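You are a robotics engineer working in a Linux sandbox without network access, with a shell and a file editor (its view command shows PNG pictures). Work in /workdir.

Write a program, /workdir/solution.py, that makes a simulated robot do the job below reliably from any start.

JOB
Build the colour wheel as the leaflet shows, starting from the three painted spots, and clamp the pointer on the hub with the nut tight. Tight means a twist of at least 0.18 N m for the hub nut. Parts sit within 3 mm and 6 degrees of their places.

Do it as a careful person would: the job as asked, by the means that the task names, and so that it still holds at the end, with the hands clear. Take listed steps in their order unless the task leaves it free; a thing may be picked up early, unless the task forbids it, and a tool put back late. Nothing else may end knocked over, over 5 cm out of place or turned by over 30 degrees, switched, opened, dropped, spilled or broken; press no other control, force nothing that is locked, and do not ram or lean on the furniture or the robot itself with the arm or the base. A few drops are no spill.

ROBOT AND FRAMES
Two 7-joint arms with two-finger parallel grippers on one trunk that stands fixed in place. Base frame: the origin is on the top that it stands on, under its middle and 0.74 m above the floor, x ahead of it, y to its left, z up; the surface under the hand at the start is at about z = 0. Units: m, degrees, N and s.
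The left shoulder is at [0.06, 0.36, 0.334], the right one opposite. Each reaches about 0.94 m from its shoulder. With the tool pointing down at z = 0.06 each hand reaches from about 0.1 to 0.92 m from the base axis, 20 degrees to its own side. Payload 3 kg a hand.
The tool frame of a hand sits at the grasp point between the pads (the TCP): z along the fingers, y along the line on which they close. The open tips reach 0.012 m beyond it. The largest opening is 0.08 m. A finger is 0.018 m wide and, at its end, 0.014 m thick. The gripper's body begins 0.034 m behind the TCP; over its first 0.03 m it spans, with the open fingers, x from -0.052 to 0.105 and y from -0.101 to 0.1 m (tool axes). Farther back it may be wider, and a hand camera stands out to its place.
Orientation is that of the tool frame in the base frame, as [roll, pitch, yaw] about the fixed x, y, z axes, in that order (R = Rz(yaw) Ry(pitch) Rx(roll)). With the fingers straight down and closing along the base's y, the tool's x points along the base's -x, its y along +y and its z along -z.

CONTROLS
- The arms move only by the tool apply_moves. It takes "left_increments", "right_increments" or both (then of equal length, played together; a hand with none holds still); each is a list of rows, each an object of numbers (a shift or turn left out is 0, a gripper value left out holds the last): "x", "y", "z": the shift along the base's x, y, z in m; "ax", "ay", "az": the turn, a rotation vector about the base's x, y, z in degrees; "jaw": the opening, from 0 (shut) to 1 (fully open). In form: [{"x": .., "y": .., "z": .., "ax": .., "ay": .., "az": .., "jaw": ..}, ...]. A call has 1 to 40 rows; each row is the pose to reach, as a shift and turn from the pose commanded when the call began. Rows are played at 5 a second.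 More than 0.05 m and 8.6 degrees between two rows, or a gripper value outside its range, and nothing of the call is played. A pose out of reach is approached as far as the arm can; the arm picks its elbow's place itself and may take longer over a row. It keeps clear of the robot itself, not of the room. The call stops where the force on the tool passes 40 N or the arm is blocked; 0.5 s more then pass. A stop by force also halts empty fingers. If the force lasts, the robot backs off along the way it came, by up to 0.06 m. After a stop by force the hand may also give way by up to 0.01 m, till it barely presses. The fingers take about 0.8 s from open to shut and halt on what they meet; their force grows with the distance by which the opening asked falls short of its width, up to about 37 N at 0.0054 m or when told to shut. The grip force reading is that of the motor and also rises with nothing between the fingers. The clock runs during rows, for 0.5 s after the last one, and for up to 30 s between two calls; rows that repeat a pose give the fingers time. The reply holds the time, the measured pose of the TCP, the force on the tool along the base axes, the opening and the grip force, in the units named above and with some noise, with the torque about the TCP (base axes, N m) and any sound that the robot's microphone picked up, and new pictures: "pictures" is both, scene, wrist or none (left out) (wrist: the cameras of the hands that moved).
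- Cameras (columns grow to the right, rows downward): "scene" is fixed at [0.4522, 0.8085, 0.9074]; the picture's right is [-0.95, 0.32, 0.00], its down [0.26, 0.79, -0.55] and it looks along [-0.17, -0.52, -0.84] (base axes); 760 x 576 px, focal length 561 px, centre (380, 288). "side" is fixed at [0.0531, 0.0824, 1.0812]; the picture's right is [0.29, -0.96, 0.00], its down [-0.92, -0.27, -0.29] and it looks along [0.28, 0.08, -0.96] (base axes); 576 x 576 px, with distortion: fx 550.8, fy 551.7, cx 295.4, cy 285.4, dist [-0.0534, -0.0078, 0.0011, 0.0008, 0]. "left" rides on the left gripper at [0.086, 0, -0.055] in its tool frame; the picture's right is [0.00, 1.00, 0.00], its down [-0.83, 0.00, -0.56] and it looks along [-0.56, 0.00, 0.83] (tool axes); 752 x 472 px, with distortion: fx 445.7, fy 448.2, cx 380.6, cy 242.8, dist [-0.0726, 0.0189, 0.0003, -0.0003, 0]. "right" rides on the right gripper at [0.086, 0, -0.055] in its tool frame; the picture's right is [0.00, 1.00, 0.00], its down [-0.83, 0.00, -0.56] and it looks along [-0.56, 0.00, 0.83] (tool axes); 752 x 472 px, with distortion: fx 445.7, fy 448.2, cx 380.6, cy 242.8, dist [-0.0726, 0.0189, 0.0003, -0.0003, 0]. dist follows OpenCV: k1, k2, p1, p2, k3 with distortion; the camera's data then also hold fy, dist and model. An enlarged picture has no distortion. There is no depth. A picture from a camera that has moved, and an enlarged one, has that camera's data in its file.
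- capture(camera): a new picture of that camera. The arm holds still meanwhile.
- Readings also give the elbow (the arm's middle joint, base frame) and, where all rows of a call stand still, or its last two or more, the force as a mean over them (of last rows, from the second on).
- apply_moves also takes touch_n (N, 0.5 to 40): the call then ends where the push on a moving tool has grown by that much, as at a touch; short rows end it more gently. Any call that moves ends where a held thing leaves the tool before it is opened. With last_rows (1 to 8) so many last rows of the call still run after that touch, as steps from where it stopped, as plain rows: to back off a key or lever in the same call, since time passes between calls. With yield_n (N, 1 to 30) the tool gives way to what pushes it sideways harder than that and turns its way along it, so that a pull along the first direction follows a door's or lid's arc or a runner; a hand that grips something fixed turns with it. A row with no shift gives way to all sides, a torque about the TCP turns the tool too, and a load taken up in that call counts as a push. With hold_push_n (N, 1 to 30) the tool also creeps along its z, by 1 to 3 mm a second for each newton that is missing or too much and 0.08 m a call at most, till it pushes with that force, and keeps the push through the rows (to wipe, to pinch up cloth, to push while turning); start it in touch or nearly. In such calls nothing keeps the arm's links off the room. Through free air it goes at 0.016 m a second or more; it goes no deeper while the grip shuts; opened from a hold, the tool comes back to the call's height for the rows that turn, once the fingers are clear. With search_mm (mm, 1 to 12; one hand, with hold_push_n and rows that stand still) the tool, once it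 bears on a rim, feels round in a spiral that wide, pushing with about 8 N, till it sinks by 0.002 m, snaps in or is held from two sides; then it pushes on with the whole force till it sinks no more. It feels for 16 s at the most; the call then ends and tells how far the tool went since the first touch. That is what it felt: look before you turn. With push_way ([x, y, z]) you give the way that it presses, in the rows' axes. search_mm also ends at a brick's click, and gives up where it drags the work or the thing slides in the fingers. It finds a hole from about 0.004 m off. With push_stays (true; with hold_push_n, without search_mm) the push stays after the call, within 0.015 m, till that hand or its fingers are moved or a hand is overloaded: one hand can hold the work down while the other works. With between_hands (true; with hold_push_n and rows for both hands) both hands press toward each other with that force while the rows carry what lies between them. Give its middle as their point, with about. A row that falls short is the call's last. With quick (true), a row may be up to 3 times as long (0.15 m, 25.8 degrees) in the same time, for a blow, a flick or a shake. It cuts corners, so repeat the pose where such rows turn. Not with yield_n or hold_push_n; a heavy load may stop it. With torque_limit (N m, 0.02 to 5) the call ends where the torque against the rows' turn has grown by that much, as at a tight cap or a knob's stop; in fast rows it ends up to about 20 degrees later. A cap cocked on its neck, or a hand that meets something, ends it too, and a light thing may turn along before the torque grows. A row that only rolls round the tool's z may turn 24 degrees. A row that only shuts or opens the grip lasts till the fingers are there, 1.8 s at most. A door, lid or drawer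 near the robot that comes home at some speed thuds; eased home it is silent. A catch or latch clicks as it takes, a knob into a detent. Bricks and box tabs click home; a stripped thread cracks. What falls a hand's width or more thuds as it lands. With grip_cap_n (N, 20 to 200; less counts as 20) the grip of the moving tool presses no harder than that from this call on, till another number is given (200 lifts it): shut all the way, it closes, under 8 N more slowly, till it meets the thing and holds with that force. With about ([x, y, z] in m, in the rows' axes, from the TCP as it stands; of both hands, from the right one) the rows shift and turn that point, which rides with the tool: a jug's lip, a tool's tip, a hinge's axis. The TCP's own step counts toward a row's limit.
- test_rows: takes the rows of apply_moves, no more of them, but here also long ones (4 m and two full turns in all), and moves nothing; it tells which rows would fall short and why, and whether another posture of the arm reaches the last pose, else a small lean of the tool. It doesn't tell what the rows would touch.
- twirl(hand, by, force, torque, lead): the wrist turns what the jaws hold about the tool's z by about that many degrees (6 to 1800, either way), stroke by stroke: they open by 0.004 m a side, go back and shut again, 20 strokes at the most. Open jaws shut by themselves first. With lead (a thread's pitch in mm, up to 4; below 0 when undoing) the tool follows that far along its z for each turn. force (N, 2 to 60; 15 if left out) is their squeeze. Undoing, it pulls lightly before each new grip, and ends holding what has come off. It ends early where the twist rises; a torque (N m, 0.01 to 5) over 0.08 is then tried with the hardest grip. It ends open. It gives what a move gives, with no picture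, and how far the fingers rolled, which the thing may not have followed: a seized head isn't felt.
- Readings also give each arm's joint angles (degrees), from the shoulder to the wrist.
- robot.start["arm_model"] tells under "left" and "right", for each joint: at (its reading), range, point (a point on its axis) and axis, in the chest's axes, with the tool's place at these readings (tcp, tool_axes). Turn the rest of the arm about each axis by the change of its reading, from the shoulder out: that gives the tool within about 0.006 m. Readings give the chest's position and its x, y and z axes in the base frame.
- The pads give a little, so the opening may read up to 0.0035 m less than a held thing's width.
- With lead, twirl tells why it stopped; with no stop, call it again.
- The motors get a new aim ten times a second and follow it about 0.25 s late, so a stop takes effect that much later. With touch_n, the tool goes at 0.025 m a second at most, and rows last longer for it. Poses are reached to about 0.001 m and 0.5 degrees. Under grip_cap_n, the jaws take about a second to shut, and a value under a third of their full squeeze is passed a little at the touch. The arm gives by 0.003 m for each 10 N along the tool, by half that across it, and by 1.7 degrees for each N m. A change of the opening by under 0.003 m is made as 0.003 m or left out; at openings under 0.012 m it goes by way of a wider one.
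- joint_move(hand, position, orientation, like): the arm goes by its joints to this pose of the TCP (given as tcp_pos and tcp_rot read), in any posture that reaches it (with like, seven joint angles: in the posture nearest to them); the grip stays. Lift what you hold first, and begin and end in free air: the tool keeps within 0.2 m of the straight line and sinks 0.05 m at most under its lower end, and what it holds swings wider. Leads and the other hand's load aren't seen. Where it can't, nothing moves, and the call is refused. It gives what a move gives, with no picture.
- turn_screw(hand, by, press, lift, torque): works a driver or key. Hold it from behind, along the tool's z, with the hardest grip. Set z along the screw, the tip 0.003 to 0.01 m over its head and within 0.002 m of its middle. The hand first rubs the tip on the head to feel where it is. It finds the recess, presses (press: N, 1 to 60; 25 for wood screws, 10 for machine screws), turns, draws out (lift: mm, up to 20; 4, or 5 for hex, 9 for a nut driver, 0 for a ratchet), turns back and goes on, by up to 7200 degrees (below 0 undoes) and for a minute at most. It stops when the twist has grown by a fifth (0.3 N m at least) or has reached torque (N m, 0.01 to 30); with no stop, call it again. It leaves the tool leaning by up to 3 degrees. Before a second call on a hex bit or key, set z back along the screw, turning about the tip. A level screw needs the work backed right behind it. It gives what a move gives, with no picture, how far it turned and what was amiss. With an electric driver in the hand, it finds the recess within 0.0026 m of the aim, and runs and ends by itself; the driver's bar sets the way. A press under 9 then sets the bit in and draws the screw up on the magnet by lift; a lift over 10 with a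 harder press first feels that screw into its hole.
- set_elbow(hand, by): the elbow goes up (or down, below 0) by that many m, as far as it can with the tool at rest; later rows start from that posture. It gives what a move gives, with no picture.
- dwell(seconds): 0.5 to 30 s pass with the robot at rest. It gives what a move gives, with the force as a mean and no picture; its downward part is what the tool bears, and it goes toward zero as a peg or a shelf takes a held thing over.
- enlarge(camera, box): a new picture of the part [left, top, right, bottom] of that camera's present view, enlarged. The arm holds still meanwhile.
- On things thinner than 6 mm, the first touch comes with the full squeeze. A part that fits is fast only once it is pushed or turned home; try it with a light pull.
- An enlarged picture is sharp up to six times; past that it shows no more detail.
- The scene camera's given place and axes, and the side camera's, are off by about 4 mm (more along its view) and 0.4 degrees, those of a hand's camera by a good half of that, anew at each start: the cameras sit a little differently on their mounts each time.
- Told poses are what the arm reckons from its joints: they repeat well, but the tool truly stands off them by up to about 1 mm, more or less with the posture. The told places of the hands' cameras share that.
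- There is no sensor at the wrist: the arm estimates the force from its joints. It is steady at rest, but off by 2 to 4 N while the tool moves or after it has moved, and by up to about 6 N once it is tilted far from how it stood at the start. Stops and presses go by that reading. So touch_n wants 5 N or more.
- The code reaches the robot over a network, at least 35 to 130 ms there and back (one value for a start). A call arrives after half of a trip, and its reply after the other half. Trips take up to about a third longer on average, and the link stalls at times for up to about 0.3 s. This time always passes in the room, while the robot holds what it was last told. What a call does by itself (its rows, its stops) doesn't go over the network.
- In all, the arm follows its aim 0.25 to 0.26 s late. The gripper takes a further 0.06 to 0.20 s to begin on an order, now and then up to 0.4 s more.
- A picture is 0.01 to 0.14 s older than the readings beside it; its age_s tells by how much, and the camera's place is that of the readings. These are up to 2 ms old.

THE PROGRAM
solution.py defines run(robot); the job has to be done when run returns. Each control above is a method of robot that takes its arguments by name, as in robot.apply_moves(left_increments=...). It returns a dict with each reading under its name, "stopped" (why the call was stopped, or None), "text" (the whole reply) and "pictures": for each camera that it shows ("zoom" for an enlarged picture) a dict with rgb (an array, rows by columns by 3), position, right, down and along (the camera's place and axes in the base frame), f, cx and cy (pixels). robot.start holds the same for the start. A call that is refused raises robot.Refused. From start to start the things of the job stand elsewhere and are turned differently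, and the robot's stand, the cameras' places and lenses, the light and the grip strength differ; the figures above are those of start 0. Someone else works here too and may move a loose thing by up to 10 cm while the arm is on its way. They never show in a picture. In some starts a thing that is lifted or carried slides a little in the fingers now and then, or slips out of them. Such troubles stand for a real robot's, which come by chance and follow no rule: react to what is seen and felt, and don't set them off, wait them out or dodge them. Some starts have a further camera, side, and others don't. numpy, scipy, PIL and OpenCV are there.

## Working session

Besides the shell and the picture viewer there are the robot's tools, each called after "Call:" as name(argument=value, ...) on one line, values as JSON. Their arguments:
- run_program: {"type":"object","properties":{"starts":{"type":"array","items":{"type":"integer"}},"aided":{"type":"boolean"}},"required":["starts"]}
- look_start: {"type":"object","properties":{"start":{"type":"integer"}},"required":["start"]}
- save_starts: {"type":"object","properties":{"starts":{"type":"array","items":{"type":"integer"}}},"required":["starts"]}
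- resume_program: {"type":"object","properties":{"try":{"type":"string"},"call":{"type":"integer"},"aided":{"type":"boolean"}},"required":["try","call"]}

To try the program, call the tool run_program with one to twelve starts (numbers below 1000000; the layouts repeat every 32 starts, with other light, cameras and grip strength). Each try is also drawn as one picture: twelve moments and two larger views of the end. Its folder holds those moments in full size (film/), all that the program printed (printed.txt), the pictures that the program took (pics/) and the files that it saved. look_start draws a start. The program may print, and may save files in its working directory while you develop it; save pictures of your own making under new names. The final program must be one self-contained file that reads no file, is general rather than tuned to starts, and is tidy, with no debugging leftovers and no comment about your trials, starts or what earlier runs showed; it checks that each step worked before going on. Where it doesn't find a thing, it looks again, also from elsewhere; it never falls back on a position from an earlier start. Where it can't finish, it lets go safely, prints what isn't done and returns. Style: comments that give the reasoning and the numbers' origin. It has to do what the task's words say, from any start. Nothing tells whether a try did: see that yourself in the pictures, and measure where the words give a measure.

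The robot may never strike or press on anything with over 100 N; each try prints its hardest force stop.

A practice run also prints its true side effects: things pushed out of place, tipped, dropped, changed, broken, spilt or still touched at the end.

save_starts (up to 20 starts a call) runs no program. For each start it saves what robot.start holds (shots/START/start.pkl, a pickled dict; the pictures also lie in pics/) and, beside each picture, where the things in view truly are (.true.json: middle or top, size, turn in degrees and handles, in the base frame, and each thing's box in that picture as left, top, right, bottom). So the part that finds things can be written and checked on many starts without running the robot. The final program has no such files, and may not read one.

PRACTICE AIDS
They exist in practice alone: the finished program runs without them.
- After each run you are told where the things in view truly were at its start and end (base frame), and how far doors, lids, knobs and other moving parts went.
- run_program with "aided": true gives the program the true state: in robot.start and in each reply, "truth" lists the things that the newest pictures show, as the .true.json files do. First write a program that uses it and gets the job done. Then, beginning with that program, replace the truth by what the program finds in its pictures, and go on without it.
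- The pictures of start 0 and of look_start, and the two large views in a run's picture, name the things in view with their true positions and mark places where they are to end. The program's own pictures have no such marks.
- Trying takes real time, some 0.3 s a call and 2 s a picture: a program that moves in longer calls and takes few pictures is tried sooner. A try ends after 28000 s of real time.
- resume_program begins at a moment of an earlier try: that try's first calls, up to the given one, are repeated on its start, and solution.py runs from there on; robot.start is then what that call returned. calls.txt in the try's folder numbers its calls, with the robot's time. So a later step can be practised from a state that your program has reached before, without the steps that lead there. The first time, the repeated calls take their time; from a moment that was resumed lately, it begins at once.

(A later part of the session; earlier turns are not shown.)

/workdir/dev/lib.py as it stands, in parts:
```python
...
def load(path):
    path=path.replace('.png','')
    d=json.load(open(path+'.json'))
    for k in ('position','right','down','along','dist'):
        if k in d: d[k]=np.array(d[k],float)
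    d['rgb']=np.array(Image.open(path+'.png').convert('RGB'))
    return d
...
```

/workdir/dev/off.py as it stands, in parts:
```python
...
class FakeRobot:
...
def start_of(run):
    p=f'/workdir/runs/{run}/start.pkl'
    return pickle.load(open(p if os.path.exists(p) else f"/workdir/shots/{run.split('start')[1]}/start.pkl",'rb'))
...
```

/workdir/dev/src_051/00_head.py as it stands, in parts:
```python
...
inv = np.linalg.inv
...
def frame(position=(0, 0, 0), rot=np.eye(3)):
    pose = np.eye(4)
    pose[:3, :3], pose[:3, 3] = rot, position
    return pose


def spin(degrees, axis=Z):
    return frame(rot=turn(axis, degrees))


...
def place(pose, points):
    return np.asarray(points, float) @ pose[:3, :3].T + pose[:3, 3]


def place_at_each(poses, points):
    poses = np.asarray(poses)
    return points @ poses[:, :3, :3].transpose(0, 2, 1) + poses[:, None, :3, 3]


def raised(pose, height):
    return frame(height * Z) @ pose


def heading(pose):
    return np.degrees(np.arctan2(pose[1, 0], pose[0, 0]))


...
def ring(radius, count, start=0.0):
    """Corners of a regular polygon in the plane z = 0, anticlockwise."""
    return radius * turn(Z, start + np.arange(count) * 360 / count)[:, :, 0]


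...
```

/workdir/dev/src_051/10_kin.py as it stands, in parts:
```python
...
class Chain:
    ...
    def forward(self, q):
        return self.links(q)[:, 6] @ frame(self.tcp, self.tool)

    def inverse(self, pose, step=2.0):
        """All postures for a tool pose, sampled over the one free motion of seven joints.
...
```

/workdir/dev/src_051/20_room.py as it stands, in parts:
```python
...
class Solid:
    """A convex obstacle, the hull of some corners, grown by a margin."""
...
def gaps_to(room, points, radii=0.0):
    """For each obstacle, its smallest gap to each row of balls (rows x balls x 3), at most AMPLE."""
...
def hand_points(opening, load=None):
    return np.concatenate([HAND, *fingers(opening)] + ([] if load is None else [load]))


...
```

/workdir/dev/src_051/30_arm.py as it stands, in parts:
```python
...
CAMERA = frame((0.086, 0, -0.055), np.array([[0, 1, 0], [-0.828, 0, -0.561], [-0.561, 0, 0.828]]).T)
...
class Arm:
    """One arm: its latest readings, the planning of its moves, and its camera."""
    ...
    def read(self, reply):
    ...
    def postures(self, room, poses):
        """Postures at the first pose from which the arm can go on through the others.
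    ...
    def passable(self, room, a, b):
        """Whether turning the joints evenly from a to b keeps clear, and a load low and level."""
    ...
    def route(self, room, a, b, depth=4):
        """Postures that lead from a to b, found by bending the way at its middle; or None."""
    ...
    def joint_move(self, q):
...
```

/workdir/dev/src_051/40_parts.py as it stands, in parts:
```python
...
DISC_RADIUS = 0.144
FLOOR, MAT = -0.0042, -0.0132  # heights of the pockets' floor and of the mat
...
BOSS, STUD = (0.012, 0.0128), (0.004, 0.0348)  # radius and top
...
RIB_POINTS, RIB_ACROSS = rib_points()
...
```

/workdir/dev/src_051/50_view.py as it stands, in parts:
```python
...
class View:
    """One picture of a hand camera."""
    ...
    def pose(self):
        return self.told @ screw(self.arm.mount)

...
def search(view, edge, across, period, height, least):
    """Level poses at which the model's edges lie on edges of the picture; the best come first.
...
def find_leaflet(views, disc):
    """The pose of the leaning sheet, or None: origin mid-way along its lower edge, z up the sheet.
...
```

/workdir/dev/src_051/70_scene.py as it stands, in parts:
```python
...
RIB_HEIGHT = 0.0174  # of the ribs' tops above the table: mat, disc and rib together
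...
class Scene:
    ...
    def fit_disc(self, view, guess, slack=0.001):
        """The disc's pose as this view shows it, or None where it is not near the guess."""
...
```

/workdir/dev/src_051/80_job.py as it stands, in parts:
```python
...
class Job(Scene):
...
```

```bash
cd /workdir && cat > dev/q1.py <<'E'
exec(open('/workdir/dev/off.py').read())
import json
run=sys.argv[1]
job=Job(FakeRobot(start_of(run)))
for f in sorted(glob.glob(f'runs/{run}/pics/*.png')):
    side=f.split('_')[-1][:-4]
    if side not in('left','right') or '/000_' in f: continue
    d=json.load(open(f[:-4]+'.json')); d['rgb']=np.array(Image.open(f).convert('RGB'))
    arm=job.arms[side=='right']
    axes=np.array([d[k] for k in('right','down','along')]).T
    told=frame(d['position'],Rotation.from_matrix(axes).as_matrix()); arm.pose=told@inv(CAMERA); arm.opening=.06
    v=View(arm,d)
    rgb=v.rgb; r,g,b=rgb[...,0],rgb[...,1],rgb[...,2]
    gs=search(v,RIB_POINTS,RIB_ACROSS,60,RIB_HEIGHT,0.1)[:1]
    out=''
    for g in gs:
        job.disc=g; p=job.fit_disc(v,g,0.003)
        if p is not None: out=f'{p[:2,3]*1e3} {heading(p)%60:.1f}'
    print(f.split('/')[-1],arm.pose[:3,3]*1e3,out,flush=True)
E
timeout 550 python3 dev/q1.py 052_start3081 | awk 'NF>6' | grep '\] \[' 
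```

```text
006_left.png [365.27 229.64 356.12] [357.08 249.85] 59.7
008_left.png [398.3  249.76 229.62] [356.99 250.45] 59.7
011_left.png [361.55 242.78 137.26] [355.86 249.84] 59.7
014_left.png [403.86 236.86 167.22] [356.68 248.67] 59.8
017_left.png [357.96 223.54 134.25] [354.81 247.77] 59.8
019_left.png [350.11 244.74 109.07] [353.5  248.88] 59.8
022_left.png [411.76 210.89 309.92] [353.44 250.67] 59.8
024_left.png [456.15 549.09 282.89] [355.97 250.57] 59.8
027_left.png [316.11 549.18 283.1 ] [355.85 250.05] 59.7
031_right.png [391.99 229.68 223.15] [355.58 248.  ] 0.2
034_right.png [369.27 271.69 127.95] [356.85 254.29] 0.1
036_right.png [321.79 229.32 162.83] [355.64 252.17] 0.3
039_right.png [362.75 224.55 127.96] [359.1  246.63] 0.1
041_right.png [348.36 245.   103.51] [353.77 246.31] 0.1
044_right.png [457.72 -49.71 282.98] [355.19 247.27] 0.3
046_right.png [318.03 -50.32 284.17] [355.22 247.59] 0.3
057_right.png [303.71 157.96  84.51] [360.4  249.86] 0.2
060_right.png [303.12 157.35  46.71] [360.45 249.08] 0.2
065_right.png [302.44 156.05  84.39] [360.39 249.49] 0.3
071_left.png [391.67 269.81 254.16] [360.73 225.72] 57.6
091_left.png [316.02 321.63  84.9 ] [357.32 223.48] 57.6
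093_left.png [314.63 321.34  46.29] [357.57 223.37] 57.5
099_left.png [313.98 322.32  85.38] [357.59 223.69] 57.6
105_right.png [360.16 224.89  84.86] [362.25 220.34] 58.0
114_right.png [362.16 224.98  84.43] [361.65 220.29] 31.3
130_left.png [456.27 172.08  84.56] [362.21 225.49] 30.8
132_left.png [452.97 171.18  50.65] [362.02 225.57] 30.7
137_left.png [453.03 170.83  84.38] [362.04 225.49] 30.8
140_left.png [395.99 243.77 231.8 ] [362.31 225.78] 30.9
152_left.png [361.63 182.58 253.05] [361.71 222.66] 30.9
154_left.png [457.33  37.73 222.57] [363.67 224.53] 30.9
160_right.png [423.75  59.24  85.03] [363.19 220.13] 31.6
167_right.png [364.26 117.7   85.13] [357.49 222.6 ] 31.3
169_right.png [364.   116.46  45.77] [357.39 222.72] 31.3
174_right.png [364.8  117.41  83.58] [357.63 222.34] 31.2
184_right.png [268.98 275.63  84.87] [361.56 220.23] 31.2
187_right.png [268.01 275.93  47.42] [361.35 220.4 ] 31.3
206_right.png [269.54 275.85  84.56] [362.65 229.23] 31.2
208_right.png [267.6  276.38  46.79] [362.75 228.96] 31.3
214_right.png [268.24 276.44  83.23] [362.5  229.17] 31.2
225_right.png [454.26 280.41  84.84] [365.61 221.71] 31.2
227_right.png [452.91 281.22  47.25] [365.5  221.36] 31.3
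232_right.png [453.41 281.66  82.12] [365.8  222.13] 31.2
234_right.png [403.63 225.26 232.31] [362.31 222.41] 31.3
246_left.png [418.33 132.58  85.08] [359.54 223.4 ] 30.9
263_left.png [309.94 129.62  84.85] [360.01 225.24] 30.9
271_left.png [308.47 129.87  84.36] [359.88 225.04] 31.1
305_left.png [306.05 315.8   85.18] [358.73 223.62] 30.9
322_left.png [413.27 317.18  84.32] [359.35 225.51] 30.9
334_right.png [362.05 224.37  85.32] [361.81 220.2 ] 31.2
342_right.png [362.69 225.29  84.11] [365.14 219.77] 59.7
353_left.png [456.89 275.38  84.52] [361.79 224.95] 59.2
```

```bash
cd /workdir && cp solution.py dev/final_052.py && cat > solution.py <<'E'
def run(robot):
    print(robot.start["text"])
    robot.capture(camera="scene")
    try:
        robot.capture(camera="side")
    except robot.Refused:
        pass
    robot.capture(camera="left")
E
```

```text
(no output)
```

Call:
resume_program(try="052_start3081", call=54)

```text
start 3081: the program ran to its end; ended at 124 s after 3 calls; force stops 1, the hardest at 87 N; side effects: none; picture: runs/054_start3081/film.png
truly, at the start (base frame, m): colour wheel disc middle [0.355, 0.25, 0.028], turned -90.0 degrees; primrose tint tile middle [0.315, -0.139, 0.011], turned -90.0 degrees; peach tint tile middle [0.185, -0.083, 0.01], turned 6.0 degrees; rose tint tile middle [0.457, 0.674, 0.011], turned 89.0 degrees; lilac tint tile middle [0.216, -0.022, 0.011], turned 177.0 degrees; sky tint tile middle [0.353, 0.048, 0.011], turned -74.0 degrees; mint tint tile middle [0.315, 0.455, 0.011], turned -90.0 degrees; yellow hue tile middle [0.253, 0.474, 0.011], turned 173.0 degrees; yellow orange hue tile middle [0.315, 0.547, 0.011], turned -90.0 degrees; orange hue tile middle [0.472,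 0.007, 0.011], turned 20.0 degrees; red orange hue tile middle [0.315, 0.639, 0.011], turned -90.0 degrees; red hue tile middle [0.31, -0.046, 0.011], turned 110.0 degrees; red violet hue tile middle [0.395, 0.455, 0.011], turned -90.0 degrees; violet hue tile middle [0.401, -0.094, 0.011], turned -177.0 degrees; blue violet hue tile middle [0.235, 0.547, 0.011], turned -90.0 degrees; blue hue tile middle [0.241, -0.167, 0.011], turned -95.0 degrees
truly, at the end (base frame, m): colour wheel disc middle [0.359, 0.224, 0.028], turned -92.0 degrees; primrose tint tile middle [0.315, -0.139, 0.011], turned -90.0 degrees; peach tint tile middle [0.185, -0.083, 0.01], turned 6.0 degrees; rose tint tile middle [0.457, 0.674, 0.011], turned 89.0 degrees; lilac tint tile middle [0.216, -0.022, 0.011], turned 177.0 degrees; sky tint tile middle [0.353, 0.044, 0.011], turned -75.0 degrees; mint tint tile middle [0.315, 0.455, 0.011], turned -90.0 degrees; yellow hue tile middle [0.253, 0.474, 0.011], turned 173.0 degrees; yellow orange hue tile middle [0.315, 0.547, 0.011], turned -90.0 degrees; orange hue tile middle [0.472, 0.007, 0.011], turned 20.0 degrees; red orange hue tile middle [0.315, 0.639, 0.011], turned -90.0 degrees; red hue tile middle [0.303, 0.134, 0.02], turned 148.0 degrees; red violet hue tile middle [0.395, 0.455, 0.011], turned -90.0 degrees; violet hue tile middle [0.401, -0.094, 0.011], turned -177.0 degrees; blue violet hue tile middle [0.235, 0.547, 0.011], turned -90.0 degrees; blue hue tile middle [0.241, -0.167, 0.011], turned -95.0 degrees
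clock: 124.0
left_tcp_pos: [0.2978, 0.185, 0.0741]
left_tcp_rot: [-143.2, -45.5, 139.9]
left_contact_force: [1.7, -0.1, 2.0]
left_ft_torque: [-0.17, -0.04, 0.05]
left_opening: 0.08
left_grip_force: 0.1
left_joint angles: [-23.4, 27.9, 42.2, 142.3, 6.9, 67.2, -5.9]
left_elbow: [0.2671, 0.3888, 0.585]
right_tcp_pos: [0.386, -0.5128, 0.3404]
right_tcp_rot: [179.9, -0.1, 155.1]
right_contact_force: [0.7, 0.3, 0.5]
right_ft_torque: [0.04, -0.16, 0.04]
right_opening: 0.0449
right_grip_force: 0.1
right_joint angles: [-24.2, -34.1, -0.8, 150.2, -0.4, 64.0, 0.2]
right_elbow: [-0.04, -0.316, 0.642]
chest position: [-0.0, -0.0002, 0.3339]
chest axes: [[1.0, -0.0001, 0.0], [0.0001, 1.0, 0.0], [0.0, 0.0, 1.0]]
stops so far: 1, the hardest at 87 N
stopped (left hand): the force on the tool passed its limit at 87 N (the readings are from after the stop); the commanded pose is now the measured one
```

```bash
cd /workdir && ls runs/054_start3081/pics | tail -5; python3 - <<'E'
import cv2,glob,numpy as np
fs=sorted(glob.glob('/workdir/runs/054_start3081/pics/*.png'))[-3:]
ims=[cv2.imread(f) for f in fs]; ims=[cv2.resize(i,None,fx=480/i.shape[0],fy=480/i.shape[0]) for i in ims]
cv2.imwrite('/workdir/dev/m_a.png',np.hstack(ims))
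E
```

```text
070_scene.png
071_side.json
071_side.png
072_left.json
072_left.png
```

View /workdir/dev/m_a.png

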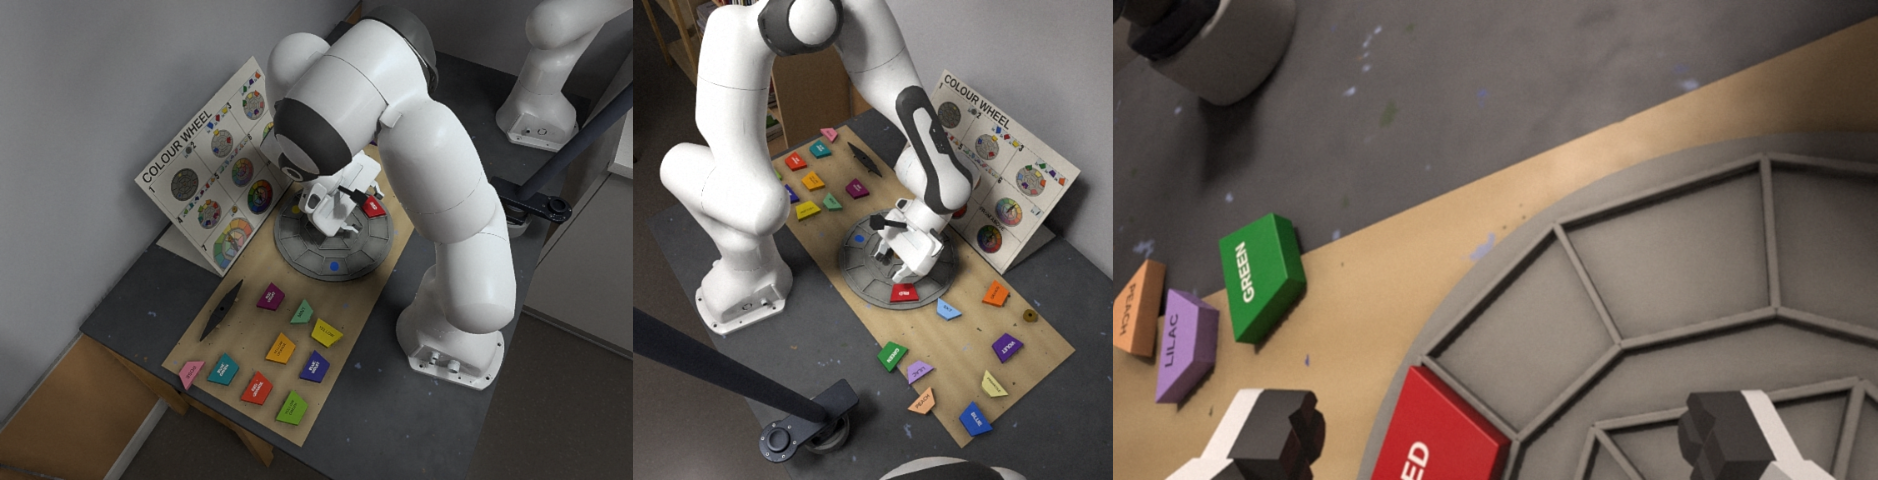

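Call:
resume_program(try="052_start3081", call=53)

```text
start 3081: the program ran to its end; ended at 121 s after 3 calls; force stops 0; side effects: none; picture: runs/055_start3081/film.png
truly, at the start (base frame, m): colour wheel disc middle [0.355, 0.25, 0.028], turned -90.0 degrees; primrose tint tile middle [0.315, -0.139, 0.011], turned -90.0 degrees; peach tint tile middle [0.185, -0.083, 0.01], turned 6.0 degrees; rose tint tile middle [0.457, 0.674, 0.011], turned 89.0 degrees; lilac tint tile middle [0.216, -0.022, 0.011], turned 177.0 degrees; sky tint tile middle [0.353, 0.048, 0.011], turned -74.0 degrees; mint tint tile middle [0.315, 0.455, 0.011], turned -90.0 degrees; yellow hue tile middle [0.253, 0.474, 0.011], turned 173.0 degrees; yellow orange hue tile middle [0.315, 0.547, 0.011], turned -90.0 degrees; orange hue tile middle [0.472, 0.007, 0.011], turned 20.0 degrees; red orange hue tile middle [0.315, 0.639, 0.011], turned -90.0 degrees; red hue tile middle [0.31, -0.046, 0.011], turned 110.0 degrees; red violet hue tile middle [0.395, 0.455, 0.011], turned -90.0 degrees; violet hue tile middle [0.401, -0.094, 0.011], turned -177.0 degrees; blue violet hue tile middle [0.235, 0.547, 0.011], turned -90.0 degrees; blue hue tile middle [0.241, -0.167, 0.011], turned -95.0 degrees
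truly, at the end (base frame, m): colour wheel disc middle [0.355, 0.25, 0.028], turned -90.0 degrees; primrose tint tile middle [0.315, -0.139, 0.011], turned -90.0 degrees; peach tint tile middle [0.185, -0.083, 0.01], turned 6.0 degrees; rose tint tile middle [0.457, 0.674, 0.011], turned 89.0 degrees; lilac tint tile middle [0.216, -0.022, 0.011], turned 177.0 degrees; sky tint tile middle [0.353, 0.048, 0.011], turned -74.0 degrees; mint tint tile middle [0.315, 0.455, 0.011], turned -90.0 degrees; yellow hue tile middle [0.253, 0.474, 0.011], turned 173.0 degrees; yellow orange hue tile middle [0.315, 0.547, 0.011], turned -90.0 degrees; orange hue tile middle [0.472, 0.007, 0.011], turned 20.0 degrees; red orange hue tile middle [0.315, 0.639, 0.011], turned -90.0 degrees; red hue tile middle [0.302, 0.157, 0.02], turned 150.0 degrees; red violet hue tile middle [0.395, 0.455, 0.011], turned -90.0 degrees; violet hue tile middle [0.401, -0.094, 0.011], turned -177.0 degrees; blue violet hue tile middle [0.235, 0.547, 0.011], turned -90.0 degrees; blue hue tile middle [0.241, -0.167, 0.011], turned -95.0 degrees
clock: 121.1
left_tcp_pos: [0.1833, 0.6978, 0.3398]
left_tcp_rot: [-180.0, 0.1, -109.9]
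left_contact_force: [-1.7, -0.3, -0.8]
left_ft_torque: [0.06, -0.19, 0.07]
left_opening: 0.08
left_grip_force: 0.1
left_joint angles: [-70.4, -34.2, 0.3, 150.3, 0.2, 63.8, -0.1]
left_elbow: [0.0241, 0.2568, 0.642]
right_tcp_pos: [0.3859, -0.5128, 0.3401]
right_tcp_rot: [179.9, -0.1, 155.1]
right_contact_force: [1.0, 0.4, 0.1]
right_ft_torque: [0.03, -0.17, 0.05]
right_opening: 0.0449
right_grip_force: 0.1
right_joint angles: [-24.2, -34.1, -0.8, 150.2, -0.4, 64.0, 0.2]
right_elbow: [-0.04, -0.316, 0.642]
chest position: [-0.0, -0.0001, 0.3339]
chest axes: [[1.0, -0.0001, 0.0], [0.0001, 1.0, 0.0], [0.0, 0.0, 1.0]]
```

```bash
cd /workdir && cp dev/final_052.py solution.py && cat src/20_room.py && cat src/10_kin.py | sed -n 1,140p; for n in 074 078; do cat runs/052_start3081/pics/${n}_left.json; echo; done
```

```text
# ---------------------------------------------------------------------------- obstacles

class Solid:
    """A convex obstacle, the hull of some corners, grown by a margin."""

    def __init__(self, corners, margin=0.0):
        self.planes = np.unique(ConvexHull(corners).equations.round(6), axis=0)
        self.margin = margin
        self.low, self.high = np.min(corners, 0), np.max(corners, 0)

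    def gap(self, points):
        return (points @ self.planes[:, :3].T + self.planes[:, 3]).max(-1) - self.margin


class Rod:
    """An obstacle made of all points within a radius of a line piece."""

    def __init__(self, start, end, radius):
        self.start, self.along = np.array(start, float), np.subtract(end, start)
        self.margin = radius
        self.low, self.high = np.minimum(start, end), np.maximum(start, end)

    def gap(self, points):
        share = np.clip((points - self.start) @ self.along / dot(self.along, self.along), 0, 1)
        nearest = self.start + share[..., None] * self.along
        return np.linalg.norm(points - nearest, axis=-1) - self.margin


AMPLE = 0.03  # gaps wider than this are all equally good


def gaps_to(room, points, radii=0.0):
    """For each obstacle, its smallest gap to each row of balls (rows x balls x 3), at most AMPLE."""
    radii = np.broadcast_to(radii, points.shape[:2])
    low, high = points - (radii + AMPLE)[..., None], points + (radii + AMPLE)[..., None]
    gaps = np.full((len(room), len(points)), AMPLE)
    for least, thing in zip(gaps, room):
        near = ((high > thing.low - thing.margin) & (low < thing.high + thing.margin)).all(-1)
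        if near.any():
            np.minimum.at(least, np.nonzero(near)[0], thing.gap(points[near]) - radii[near])
    return gaps


# The robot's own camera mast and its foot bracket stand between the arms and lean backwards.
MAST = [Rod((0.01, 0, 0), (0.01, 0, 0.05), 0.055), Rod((0.02, 0, 0), (-0.2, 0, 1.1), 0.06),
        Rod((0.055, 0, 0.105), (-0.1, 0, 0.105), 0.04)]
# The arms stay near the table. It stands in a corner, with a wall from 0.68 m to the right on.
FENCE = [Solid(lattice((-2, 2), (0.92, 2), (-1, 2))), Solid(lattice((-2, 2), (-2, -0.63), (-1, 2))),
         Solid(lattice((-2, -0.28), (-2, 2), (-1, 2)))]

# Points on the hand in the tool frame, after the gripper's stated size and its look in pictures:
# palm, body, the box on its back and the camera.
HAND = np.concatenate([
    lattice((-0.02, 0, 0.02), np.linspace(-0.092, 0.092, 11), [-0.034]),
    lattice((-0.024, 0.024), np.linspace(-0.101, 0.101, 9), (-0.043, -0.075, -0.11)),
    lattice((-0.052,), (-0.015, 0.015), (-0.045, -0.083)),
    lattice((0.045, 0.07, 0.105), (-0.014, 0.014), (-0.048, -0.082))])
TIP = 0.012      # the finger tips lie this far beyond the TCP
PAD = 0.009      # half the width of a finger's end
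FULL_JAW = 0.08
# One finger, its pad in the plane y = 0: 18 x 14.3 mm at the tip, thicker towards the palm.
FINGER = np.concatenate([
    lattice(np.linspace(-PAD, PAD, 5), np.linspace(0, 0.0143, 4), [TIP]),
    lattice((-PAD, 0, PAD), (0, 0.0143), [-0.0055]),
    lattice((-0.0105, 0, 0.0105), (0, 0.0253), (-0.022, -0.034))])


def fingers(opening):
    one = FINGER + opening / 2 * Y
    return one, one * (1, -1, 1)


def hand_points(opening, load=None):
    return np.concatenate([HAND, *fingers(opening)] + ([] if load is None else [load]))


def hand_clearance(room, poses, points):
    return gaps_to(room, place_at_each(poses, points)).min(0)


# ---------------------------------------------------------------------------- kinematics

class Chain:
    """Forward and closed-form inverse kinematics of one arm, from robot.start["arm_model"]."""

    def __init__(self, model, chest, chest_axes):
        axes = np.array(chest_axes, float)
        self.at = np.array(model["at"], float)
        self.low, self.high = np.array(model["range"], float).T
        self.points = chest + np.array(model["point"], float) @ axes
        self.axes = unit(np.array(model["axis"], float) @ axes)
        self.tcp = chest + np.array(model["tcp"], float) @ axes
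        tool = (np.array(model["tool_axes"], float) @ axes).T
        self.tool = Rotation.from_matrix(tool).as_matrix()
        self.shoulder, self.elbow, self.wrist = self.points[[1, 3, 5]]
        self.upper = np.linalg.norm(self.elbow - self.shoulder)
        self.fore = np.linalg.norm(self.wrist - self.elbow)

    def links(self, q):
        """For postures q (n x 7): how each link has moved since the start (n x 7 x 4 x 4)."""
        q = np.atleast_2d(q)
        moved = np.tile(np.eye(4), (len(q), 7, 1, 1))
        for j in range(7):
            own = turn(self.axes[j], q[:, j] - self.at[j])
            moved[:, j, :3, :3], moved[:, j, :3, 3] = own, self.points[j] - own @ self.points[j]
            if j:
                moved[:, j] = moved[:, j - 1] @ moved[:, j]
        return moved

    def forward(self, q):
        return self.links(q)[:, 6] @ frame(self.tcp, self.tool)

    def inverse(self, pose, step=2.0):
        """All postures for a tool pose, sampled over the one free motion of seven joints.

        The pose and a value of joint 7 fix the wrist. Its distance from the shoulder gives
        joint 4, the direction to the shoulder joints 5 and 6, and what is left joints 1 to 3.
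        """
        ax = self.axes
        hand = pose[:3, :3] @ self.tool.T
        q7 = np.arange(self.low[6] + 1, self.high[6], step)
        back7 = turn(ax[6], self.at[6] - q7)
        offset = self.points[6] + back7 @ (self.wrist - self.points[6]) - self.tcp
        wrist = pose[:3, 3] + offset @ hand.T
        span = np.linalg.norm(self.shoulder - wrist, axis=1)
        cosine = (self.upper ** 2 + self.fore ** 2 - span ** 2) / (2 * self.upper * self.fore)
        keep = np.abs(cosine) < 1
        q7, link6, wrist = q7[keep], hand @ back7[keep], wrist[keep]
        bend = angle_about(ax[3], self.shoulder - self.elbow, self.wrist - self.elbow)
        d4 = np.sign(bend) * np.degrees(np.arccos(cosine[keep])) - bend
        seen4 = self.elbow + turn(ax[3], -d4) @ (self.shoulder - self.elbow) - self.wrist
        seen6 = np.einsum("nji,nj->ni", link6, self.shoulder - wrist)
        found = []
        for d5, d6, ok in two_turns(ax[4], ax[5], unit(seen6), unit(seen4)):
            link3 = link6 @ turn(ax[5], -d6) @ turn(ax[4], -d5) @ turn(ax[3], -d4)
            for d1, d2, fine in two_turns(ax[0], ax[1], ax[2], link3 @ ax[2]):
                rest = turn(ax[1], -d2) @ turn(ax[0], -d1) @ link3
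                d3 = angle_about(ax[2], ax[3], rest @ ax[3])
                q = self.at + np.stack([d1, d2, d3, d4, d5, d6, q7 - self.at[6]], 1)
                found.append(q[ok & fine])
        middle = (self.low + self.high) / 2
        q = middle + wrap(np.concatenate(found) - middle)
        return q[self.slack(q) > 0]

    def slack(self, q):
        """Degrees left to the nearest joint limit."""
        return np.minimum(q - self.low, self.high - q).min(-1)


def two_turns(first, second, start, goal):
    """Both pairs of angles with turn(first) @ turn(second) @ start = goal, for square axes."""
    a, b = dot(goal, first), dot(start, second)
    rest = 1 - a * a - b * b
    for sign in (1, -1):
        between = (a[..., None] * first + np.asarray(b)[..., None] * second
                   + sign * np.sqrt(np.maximum(rest, 0))[..., None] * np.cross(first, second))
        yield angle_about(first, between, goal), angle_about(second, start, between), rest > 0


{"position": [0.2428, -0.1687, 0.3167], "right": [0.4968, 0.8679, 0.005], "down": [0.8679, -0.4968, -0.0003], "along": [0.0022, 0.0044, -1.0], "f": 445.7, "cx": 380.6, "cy": 242.8, "fy": 448.2, "dist": [-0.0726, 0.0189, 0.0003, -0.0003, 0], "model": "radial", "age_s": 0.017}
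{"position": [0.2494, -0.0887, 0.139], "right": [0.9958, -0.0908, -0.0112], "down": [-0.0687, -0.8224, 0.5648], "along": [-0.0606, -0.5616, -0.8252], "f": 445.7, "cx": 380.6, "cy": 242.8, "fy": 448.2, "dist": [-0.0726, 0.0189, 0.0003, -0.0003, 0], "model": "radial", "age_s": 0.048}
```

```bash
cd /workdir && cat > dev/q2.py <<'E'
exec(open('/workdir/dev/off.py').read())
import json
job=Job(FakeRobot(start_of('052_start3081')))
arm=job.arms[0]
job.disc=frame((.355,.25,RIB_HEIGHT))@spin(-90)
q0=np.array([-70.4,-34.2,0.3,150.3,0.2,63.8,-0.1]); qs=np.array([-23.4,27.9,42.2,142.3,6.9,67.2,-5.9])
print('stop',arm.chain.forward(qs)[0][:3,3]); print('dq',qs-q0, arm.chain.low, arm.chain.high)
d=json.load(open('runs/052_start3081/pics/078_left.json'))
axes=np.array([d[k] for k in('right','down','along')]).T
tool=frame(d['position'],Rotation.from_matrix(axes).as_matrix())@inv(CAMERA)
print(tool)
q=arm.chain.inverse(tool); q=q[np.abs(q[:,2])<75]; print(q[::6])
room=[Solid(place(job.disc, np.r_[ring(radius, 24) + top * Z, ring(radius, 24) + MAT * Z])) for radius,top in ((DISC_RADIUS,0),BOSS,STUD)]
print(BOSS,STUD)
for s in np.arange(0.5,2.3,0.05):
    qq=q0+s*(qs-q0); P=arm.chain.forward(qq); h=place_at_each(P,hand_points(.08))
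    print(f'{s:.2f}',qq,P[0][:3,3]*1e3,gaps_to(room,h)[:,0]*1e3)
E
python3 dev/q2.py
```

```text
stop [0.3  0.19 0.07]
dq [47.  62.1 41.9 -8.   6.7  3.4 -5.8] [-164.  -99. -164.    6. -164.  -33. -209.] [164.  99. 164. 174. 164. 179. 119.]
[[ 0.09  1.   -0.01  0.24]
 [ 1.   -0.09 -0.   -0.17]
 [-0.   -0.01 -1.    0.08]
 [ 0.    0.    0.    1.  ]]
[[139.02  67.67 -73.43 117.8   77.02  66.25 -68.  ]
 [121.45  40.01 -49.86 120.64  48.53  42.06 -56.  ]
 [103.17  30.46 -30.85 122.66  29.04  34.   -44.  ]
 [ 83.07  26.49 -11.32 123.77  11.25  30.69 -32.  ]
 [ 62.23  26.24   8.57 123.91  -6.12  30.3  -20.  ]
 [ 42.34  29.48  27.7  123.08 -23.7   32.66  -8.  ]
 [ 24.42  37.35  45.83 121.32 -42.46  38.94   4.  ]
 [  7.96  55.87  65.48 118.71 -65.87  54.76  16.  ]]
(0.012, 0.0128) (0.004, 0.0348)
0.50 [-46.9   -3.15  21.25 146.3    3.55  65.5   -3.  ] [368.09 501.15 171.14] [30. 30. 30.]
0.55 [-44.55  -0.05  23.35 145.9    3.89  65.67  -3.29] [374.24 470.76 156.26] [30. 30. 30.]
0.60 [-42.2    3.06  25.44 145.5    4.22  65.84  -3.58] [377.49 439.31 142.24] [30. 30. 30.]
0.65 [-39.85   6.17  27.54 145.1    4.56  66.01  -3.87] [377.75 407.11 129.2 ] [30. 30. 30.]
0.70 [-37.5    9.27  29.63 144.7    4.89  66.18  -4.16] [374.99 374.43 117.25] [30. 30. 30.]
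0.75 [-35.15  12.38  31.73 144.3    5.23  66.35  -4.45] [369.2  341.58 106.51] [30. 30. 30.]
0.80 [-32.8   15.48  33.82 143.9    5.56  66.52  -4.74] [360.41 308.86  97.08] [30. 30. 30.]
0.85 [-30.45  18.59  35.92 143.5    5.9   66.69  -5.03] [348.7  276.58  89.06] [30. 30. 30.]
0.90 [-28.1   21.69  38.01 143.1    6.23  66.86  -5.32] [334.17 245.03  82.52] [30.   25.29 27.42]
0.95 [-25.75  24.8   40.11 142.7    6.57  67.03  -5.61] [316.94 214.49  77.55] [26.32 23.5  10.95]
1.00 [-23.4  27.9  42.2 142.3   6.9  67.2  -5.9] [297.21 185.22  74.21] [20.87  8.68  2.71]
1.05 [-21.05  31.01  44.3  141.9    7.24  67.37  -6.19] [275.16 157.48  72.56] [13.45  6.51 14.44]
1.10 [-18.7   34.11  46.39 141.5    7.57  67.54  -6.48] [251.03 131.49  72.63] [ 7.21 30.   25.47]
1.15 [-16.35  37.22  48.49 141.1    7.91  67.71  -6.77] [225.08 107.44  74.45] [ 2.81 30.   30.  ]
1.20 [-14.    40.32  50.58 140.7    8.24  67.88  -7.06] [197.58  85.51  78.04] [ 0.33 30.   30.  ]
1.25 [-11.65  43.43  52.68 140.3    8.58  68.05  -7.35] [168.82  65.82  83.39] [17.17 30.   30.  ]
1.30 [ -9.3   46.53  54.77 139.9    8.91  68.22  -7.64] [139.13  48.49  90.49] [30. 30. 30.]
1.35 [ -6.95  49.64  56.87 139.5    9.25  68.39  -7.93] [108.81  33.57  99.31] [30. 30. 30.]
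1.40 [ -4.6   52.74  58.96 139.1    9.58  68.56  -8.22] [ 78.18  21.11 109.8 ] [30. 30. 30.]
1.45 [ -2.25  55.85  61.06 138.7    9.92  68.73  -8.51] [ 47.57  11.08 121.9 ] [30. 30. 30.]
1.50 [  0.1   58.95  63.15 138.3   10.25  68.9   -8.8 ] [ 17.29   3.45 135.53] [30. 30. 30.]
1.55 [  2.45  62.06  65.25 137.9   10.59  69.07  -9.09] [-12.34  -1.85 150.62] [30. 30. 30.]
1.60 [  4.8   65.16  67.34 137.5   10.92  69.24  -9.38] [-41.05  -4.95 167.05] [30. 30. 30.]
1.65 [  7.15  68.27  69.44 137.1   11.26  69.41  -9.67] [-68.56  -5.98 184.7 ] [30. 30. 30.]
1.70 [  9.5   71.37  71.53 136.7   11.59  69.58  -9.96] [-94.62  -5.11 203.46] [30. 30. 30.]
1.75 [ 11.85  74.48  73.63 136.3   11.93  69.75 -10.25] [-119.     -2.54  223.17] [30. 30. 30.]
1.80 [ 14.2   77.58  75.72 135.9   12.26  69.92 -10.54] [-141.51    1.51  243.69] [30. 30. 30.]
1.85 [ 16.55  80.69  77.82 135.5   12.6   70.09 -10.83] [-161.99    6.81  264.86] [30. 30. 30.]
1.90 [ 18.9   83.79  79.91 135.1   12.93  70.26 -11.12] [-180.31   13.11  286.51] [30. 30. 30.]
1.95 [ 21.25  86.9   82.01 134.7   13.27  70.43 -11.41] [-196.39   20.15  308.47] [30. 30. 30.]
2.00 [ 23.6  90.   84.1 134.3  13.6  70.6 -11.7] [-210.15   27.66  330.55] [30. 30. 30.]
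2.05 [ 25.95  93.11  86.2  133.9   13.94  70.77 -11.99] [-221.6    35.38  352.57] [30. 30. 30.]
2.10 [ 28.3   96.21  88.29 133.5   14.27  70.94 -12.28] [-230.73   43.07  374.34] [30. 30. 30.]
2.15 [ 30.65  99.32  90.39 133.1   14.61  71.11 -12.57] [-237.62   50.46  395.68] [30. 30. 30.]
2.20 [ 33.   102.42  92.48 132.7   14.94  71.28 -12.86] [-242.33   57.34  416.39] [30. 30. 30.]
2.25 [ 35.35 105.53  94.58 132.3   15.28  71.45 -13.15] [-245.     63.48  436.29] [30. 30. 30.]
```

```bash
cd /workdir && ls runs/055_start3081/pics | tail -6; tail -4 runs/055_start3081/calls.txt; ls runs/054_start3081/pics | tail -8;  tail -4 runs/054_start3081/calls.txt; cat > dev/q2.py <<'E'
exec(open('/workdir/dev/off.py').read())
import json
job=Job(FakeRobot(start_of('052_start3081')))
arm=job.arms[0]
job.disc=frame((.355,.25,RIB_HEIGHT))@spin(-90)
def V(n,side='left'):
    d=json.load(open(f'runs/052_start3081/pics/{n}_{side}.json'));d['rgb']=np.array(Image.open(f'runs/052_start3081/pics/{n}_{side}.png').convert('RGB'))
    axes=np.array([d[k] for k in('right','down','along')]).T
    a=job.arms[side=='right']; a.pose=frame(d['position'],Rotation.from_matrix(axes).as_matrix())@inv(CAMERA)
    return View(a,d)
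job.leaflet=find_leaflet([V('006'),V('022')],job.disc); print(job.leaflet)
tool=V('078').tool
q0=np.array([-70.4,-34.2,0.3,150.3,0.2,63.8,-0.1]); qs=np.array([-23.4,27.9,42.2,142.3,6.9,67.2,-5.9])
arm.q=q0; arm.opening=.08; job.arms[1].q=job.arms[1].rest=np.array([-24.2,-34.1,-0.8,150.2,-0.4,64.0,0.2]); job.busy=arm
room=job.room(arm)
for T in (tool,tool@spin(180)):
  for c,g in arm.postures(room,[T,raised(T,-.07)]):
    way=arm.route(room,q0,g); print(c,g)
    for w in way or []:
        print('   ',w,arm.chain.forward(w)[0][:3,3],arm.passable(room,q0,w), 'share',(qs-q0)/(w-q0))
E
python3 dev/q2.py
```

```text
069_scene.json
069_scene.png
070_side.json
070_side.png
071_left.json
071_left.png
53 121.1 s joint_move
54 121.1 s capture
55 121.2 s capture
56 121.2 s capture
070_scene.json
070_scene.png
071_side.json
071_side.png
072_left.json
072_left.png
54 124.0 s joint_move
55 124.0 s capture
56 124.1 s capture
57 124.1 s capture
[[ 0.92  0.01  0.4   0.53]
 [-0.01  1.   -0.    0.25]
 [-0.4   0.    0.92  0.  ]
 [ 0.    0.    0.    1.  ]]
17.625696239700844 [ 69.15  25.94   1.97 123.97  -0.33  30.14 -24.  ]
    [ -0.01  -3.7    0.52 137.38  -0.13  46.29 -12.  ] [0.54 0.36 0.24] True share [  0.67   2.04 190.95   0.62 -20.01  -0.19   0.49]
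    [ 36.12   8.67   1.66 135.65  -0.26  35.7  -16.  ] [0.46 0.05 0.16] True share [  0.44   1.45  30.86   0.55 -14.44  -0.12   0.36]
    [ 69.15  25.94   1.97 123.97  -0.33  30.14 -24.  ] [ 0.24 -0.17  0.08] False share [  0.34   1.03  25.07   0.3  -12.53  -0.1    0.24]
90.20495036253797 [ 10.7   51.2   61.74 119.2  -61.15  50.7   14.  ]
    [-21.21   6.12  25.51 129.18 -25.42  63.97   4.  ] [0.53 0.38 0.21] True share [ 0.96  1.54  1.66  0.38 -0.26 20.13 -1.41]
    [ -8.92   9.94  33.06 130.47 -27.61  61.75   4.  ] [0.51 0.22 0.18] True share [ 0.76  1.41  1.28  0.4  -0.24 -1.66 -1.41]
    [ -6.5   27.25  49.38 120.19 -39.78  63.77   8.  ] [0.48 0.05 0.15] False share [   0.74    1.01    0.85    0.27   -0.17 -101.21   -0.72]
    [ 10.7   51.2   61.74 119.2  -61.15  50.7   14.  ] [ 0.24 -0.17  0.08] False share [ 0.58  0.73  0.68  0.26 -0.11 -0.26 -0.41]
37.319872094347396 [  52.06   27.39   18.29  123.61  -14.84   31.11 -194.  ]
    [ -10.57  -10.5    10.66  130.23   -4.59   60.97 -100.  ] [0.54 0.37 0.33] True share [ 0.79  2.62  4.04  0.4  -1.4  -1.2   0.06]
    [  19.78    6.06   15.56  125.82   -8.56   49.4  -148.  ] [0.51 0.06 0.24] True share [ 0.52  1.54  2.75  0.33 -0.76 -0.24  0.04]
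    [  52.06   27.39   18.29  123.61  -14.84   31.11 -194.  ] [ 0.24 -0.17  0.08] False share [ 0.38  1.01  2.33  0.3  -0.45 -0.1   0.03]
```

```bash
cd /workdir && cat dev/tail.py; ls runs/051_start2056; grep -n swing runs/051_start2056/notes.txt | head -3
```

```text
# ---- development only
import pickle, time, traceback, os, copy
np.set_printoptions(precision=2, suppress=True, linewidth=200)
LOG, NOTES, STATE, STATES = [], open('notes.txt', 'w'), {}, {}
def fmt(v):
    if isinstance(v, np.ndarray) and v.shape == (4, 4):
        return f'({v[0,3]*1e3:.1f},{v[1,3]*1e3:.1f},{v[2,3]*1e3:.1f} h{heading(v):.1f} s{slant(v):.1f})'
    if isinstance(v, np.ndarray): return '[' + ' '.join(f'{x:.2f}' if abs(x) < 10 else f'{x:.0f}' for x in v) + ']'
    if isinstance(v, float): return f'{v:.2f}'
    if isinstance(v, tuple): return '(' + ','.join(fmt(x) for x in v) + ')'
    return str(v)
def snapshot(job):
    d = {k: copy.deepcopy(getattr(job, k)) for k in ('disc', 'leaflet', 'places', 'loose', 'seated', 'home', 'handled', 'upturned', 'tight', 'most', 'idle')}
    d['grip'] = job.grip and dict(vars(job.grip)); d['busy'] = job.busy and job.busy.side
    d['arms'] = [{k: getattr(a, k) for k in ('mount', 'white', 'load', 'rest', 'q', 'pose', 'opening')} for a in job.arms]
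    return d
def restore(job, d):
    for k, v in d.items():
        if k == 'arms':
            for a, s in zip(job.arms, v):
                for kk in ('mount', 'white', 'load', 'rest'): setattr(a, kk, s[kk])
        elif k == 'grip': job.grip = v and Grip(**{'carried': v['tool'], **v})
        elif k == 'busy': job.busy = next((a for a in job.arms if a.side == v), None)
        else: setattr(job, k, v)
def note(self, what, view=None, **k):
    extra = ''
    if what == 'state': STATES[STATE.get('n', 0)] = snapshot(self)
    if k.get('pose') is not None and 'name' in k and STATE.get('truth'):
        n = k['name'].replace('-', ' '); sh = PARTS[k['name']][0]
        for t in STATE['truth']:
            if t['name'] in (n + ' hue tile', n + ' tint tile', n, 'wheel ' + n):
                extra = f" TRUE err {fmt((place(k['pose'], -sh.thickness / 2 * Z) - t['centre']) * 1e3)} yaw {wrap(heading(k['pose']) - t['yaw'] - 90, min(sh.period,360)):.1f} tilt {t['tilt']}"
    NOTES.write(f"{STATE.get('n',0)} {STATE.get('clock',0):.0f}s c{time.process_time():.0f} {what} " + ' '.join(f'{a}={fmt(b)}' for a, b in k.items()) + extra + '\n'); NOTES.flush()
    if view is not None and hasattr(view, 'entry'): view.entry.setdefault('notes', []).append((what, k))
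Scene.note = Arm.note = note
_read, _init = Arm.read, View.__init__
def read(self, reply):
    self.force = np.array(reply[self.side + '_contact_force'], float)
    STATE['clock'] = reply['clock']; STATE['grip'] = max(STATE.get('grip', 0), reply[self.side + '_grip_force'])
    if reply.get('truth'): STATE['truth'] = reply['truth']
    if reply['stopped']: note(None, 'stopped', why=reply['stopped'])
    for line in reply['text'].split('\n'):
        if 'sound' in line or 'heard' in line: note(None, 'SOUND', line=line)
    return _read(self, reply)
def init(self, arm, picture):
    _init(self, arm, picture); job = STATE.get('job')
    pic = {k: v for k, v in picture.items() if k != 'rgb'} | {'png': cv2.imencode('.png', picture['rgb'], [cv2.IMWRITE_PNG_COMPRESSION, 1])[1]}
    self.entry = dict(tag=str(STATE.get('n')), side=arm.side, pose=arm.pose, opening=arm.opening, q=arm.q, truth=STATE.get('truth'), pic=pic, state=snapshot(job))
    LOG.append(self.entry)
Arm.read, View.__init__ = read, init
class Counted:
    def __init__(s, r): s._r = r
    def __getattr__(s, k):
        f = getattr(s._r, k)
        if k in ('start', 'Refused'): return f
        def g(**a):
            try: out = f(**a)
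            except s._r.Refused as e:
                note(None, 'why', text=str(e), at=np.array(STATE['job'].arms[a.get('hand') == 'right'].q)); raise
            STATE['n'] = STATE.get('n', 0) + 1
            return out
        return g
def run(robot):
    t = time.time(); job = STATE['job'] = Job(Counted(robot))
    pickle.dump({k: v for k, v in robot.start.items() if k != 'pictures'}, open('start.pkl', 'wb'))
    try:
        if robot.start['clock'] > 0:
            folder, call = open('/workdir/dev/resume.txt').read().split()
            restore(job, pickle.load(open(f'/workdir/runs/{folder}/states.pkl', 'rb'))[int(call)]); STATE['n'] = int(call)
            resume(job)
        else:
            work(job)
    except (Stuck, Setback) as e:
        print('STUCK', e, [n for n in PARTS if n not in job.seated])
    except Exception:
        traceback.print_exc(limit=-2)
    try:
        job.wind_up()
    finally:
        pickle.dump(LOG, open('log.pkl', 'wb')); pickle.dump(STATES, open('states.pkl', 'wb'))
        print('real', round(time.time() - t), 'cpu', round(time.process_time()), 'pictures', len(LOG), 'seated', len(job.seated), 'tight', job.tight, 'grip', STATE.get('grip'))
def work(job): job.prepare(); job.build()
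def resume(job): job.build()
calls.txt
film
film.png
log.pkl
notes.txt
pics
printed.txt
solution.py
start.pkl
states.pkl
1:3 6s c0 swing share=1
2:4 7s c1 swing share=1
4:6 10s c1 swing share=1
```

```bash
cd /workdir && cp solution.py dev/final_052.py && python3 - <<'E'
s=open('dev/final_052.py').read()
s+='''

def run(robot):
    arm = Arm(robot, "left")
    arm.read(robot.start)
    q = np.array([69.15, 25.94, 1.97, 123.97, -0.33, 30.14, -24.])
    pose = arm.chain.forward(q)[0]
    euler = Rotation.from_matrix(pose[:3, :3]).as_euler("xyz", degrees=True)
    print(pose)
    try:
        r = robot.joint_move(hand="left", position=pose[:3, 3].tolist(), orientation=euler.tolist(), like=q.tolist())
        print(r["text"])
    except robot.Refused as e:
        print("refused", e)
'''
open('solution.py','w').write(s)
E
grep -n "def run" -A22 dev/final_052.py; cat dev/build.py
```

```text
2027:def run(robot):
2028-    job = Job(robot)
2029-    try:
2030-        job.prepare()
2031-        job.build()
2032-        print("The wheel is built and the nut is tight.")
2033-    except Exception as trouble:  # whatever it is, the hands must not be left in the work
2034-        undone = [name for name in PARTS if name not in job.seated or name == "nut" and not job.tight]
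2035-        print(f"Stopped: {trouble}. Not done:", ", ".join(undone))
2036-    job.wind_up()
import sys, glob
# usage: build.py [extra tail files]; joins src/NN_*.py into solution.py
parts=sorted(glob.glob('/workdir/src/[0-9][0-9]_*.py'))
upto=None
args=sys.argv[1:]
if args and args[0].isdigit(): upto=args.pop(0); parts=[p for p in parts if p.split('/')[-1][:2]<=upto]
text=''.join(open(p).read() for p in parts+args)
open('/workdir/solution.py','w').write(text.rstrip()+'\n')
print(len(text.splitlines()),'lines')
```

Call:
resume_program(try="052_start3081", call=53)

```text
start 3081: the program ran to its end; ended at 126 s after 1 calls; force stops 0; side effects: none; picture: runs/056_start3081/film.png
truly, at the start (base frame, m): colour wheel disc middle [0.355, 0.25, 0.028], turned -90.0 degrees; primrose tint tile middle [0.315, -0.139, 0.011], turned -90.0 degrees; peach tint tile middle [0.185, -0.083, 0.01], turned 6.0 degrees; rose tint tile middle [0.457, 0.674, 0.011], turned 89.0 degrees; lilac tint tile middle [0.216, -0.022, 0.011], turned 177.0 degrees; sky tint tile middle [0.353, 0.048, 0.011], turned -74.0 degrees; mint tint tile middle [0.315, 0.455, 0.011], turned -90.0 degrees; yellow hue tile middle [0.253, 0.474, 0.011], turned 173.0 degrees; yellow orange hue tile middle [0.315, 0.547, 0.011], turned -90.0 degrees; orange hue tile middle [0.472, 0.007, 0.011], turned 20.0 degrees; red orange hue tile middle [0.315, 0.639, 0.011], turned -90.0 degrees; red hue tile middle [0.31, -0.046, 0.011], turned 110.0 degrees; red violet hue tile middle [0.395, 0.455, 0.011], turned -90.0 degrees; violet hue tile middle [0.401, -0.094, 0.011], turned -177.0 degrees; blue violet hue tile middle [0.235, 0.547, 0.011], turned -90.0 degrees; blue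 hue tile middle [0.241, -0.167, 0.011], turned -95.0 degrees
truly, at the end (base frame, m): colour wheel disc middle [0.355, 0.25, 0.028], turned -90.0 degrees; primrose tint tile middle [0.315, -0.139, 0.011], turned -90.0 degrees; peach tint tile middle [0.185, -0.083, 0.01], turned 6.0 degrees; rose tint tile middle [0.457, 0.674, 0.011], turned 89.0 degrees; lilac tint tile middle [0.216, -0.022, 0.011], turned 177.0 degrees; sky tint tile middle [0.353, 0.048, 0.011], turned -74.0 degrees; mint tint tile middle [0.315, 0.455, 0.011], turned -90.0 degrees; yellow hue tile middle [0.253, 0.474, 0.011], turned 173.0 degrees; yellow orange hue tile middle [0.315, 0.547, 0.011], turned -90.0 degrees; orange hue tile middle [0.472, 0.007, 0.011], turned 20.0 degrees; red orange hue tile middle [0.315, 0.639, 0.011], turned -90.0 degrees; red hue tile middle [0.302, 0.157, 0.02], turned 150.0 degrees; red violet hue tile middle [0.395, 0.455, 0.011], turned -90.0 degrees; violet hue tile middle [0.401, -0.094, 0.011], turned -177.0 degrees; blue violet hue tile middle [0.235, 0.547, 0.011], turned -90.0 degrees; blue hue tile middle [0.241, -0.167, 0.011], turned -95.0 degrees
[[ 0.09086243  0.99579383 -0.01177582  0.24092159]
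 [ 0.99585333 -0.09090848 -0.00343436 -0.17450276]
 [-0.00449044 -0.01141494 -0.99992476  0.0842278 ]
 [ 0.          0.          0.          1.        ]]
clock: 125.8
left_tcp_pos: [0.2402, -0.1744, 0.0837]
left_tcp_rot: [-179.5, 0.1, 84.7]
left_contact_force: [-1.8, -0.1, -1.3]
left_ft_torque: [0.02, -0.18, 0.24]
left_opening: 0.08
left_grip_force: 0.0
left_joint angles: [70.7, 26.0, 0.6, 123.9, 0.3, 30.2, -24.4]
left_elbow: [0.1302, 0.159, 0.5819]
right_tcp_pos: [0.3859, -0.5129, 0.3401]
right_tcp_rot: [179.9, -0.1, 155.0]
right_contact_force: [1.1, 0.5, 0.1]
right_ft_torque: [0.04, -0.17, 0.04]
right_opening: 0.0449
right_grip_force: 0.0
right_joint angles: [-24.2, -34.1, -0.8, 150.2, -0.4, 64.0, 0.2]
right_elbow: [-0.04, -0.316, 0.642]
chest position: [-0.0, -0.0001, 0.3339]
chest axes: [[1.0, 0.0, 0.0], [0.0, 1.0, 0.0], [0.0, 0.0, 1.0]]
```

```bash
cd /workdir && cat runs/05[01]_start*/notes.txt runs/048*/notes.txt | grep ' why ' | sed 's/.*text=//; s/ at=.*//' | sed 's/[0-9.-]\+/N/g' | sort | uniq -c | sort -rn | head; cat runs/051_start*/notes.txt | grep -c swing;  cat runs/051_start*/notes.txt | grep swing | awk '{print $5}' | sort | uniq -c
```

```text
    382 it found no way there; nothing moved
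1268
   1268 share=1
```

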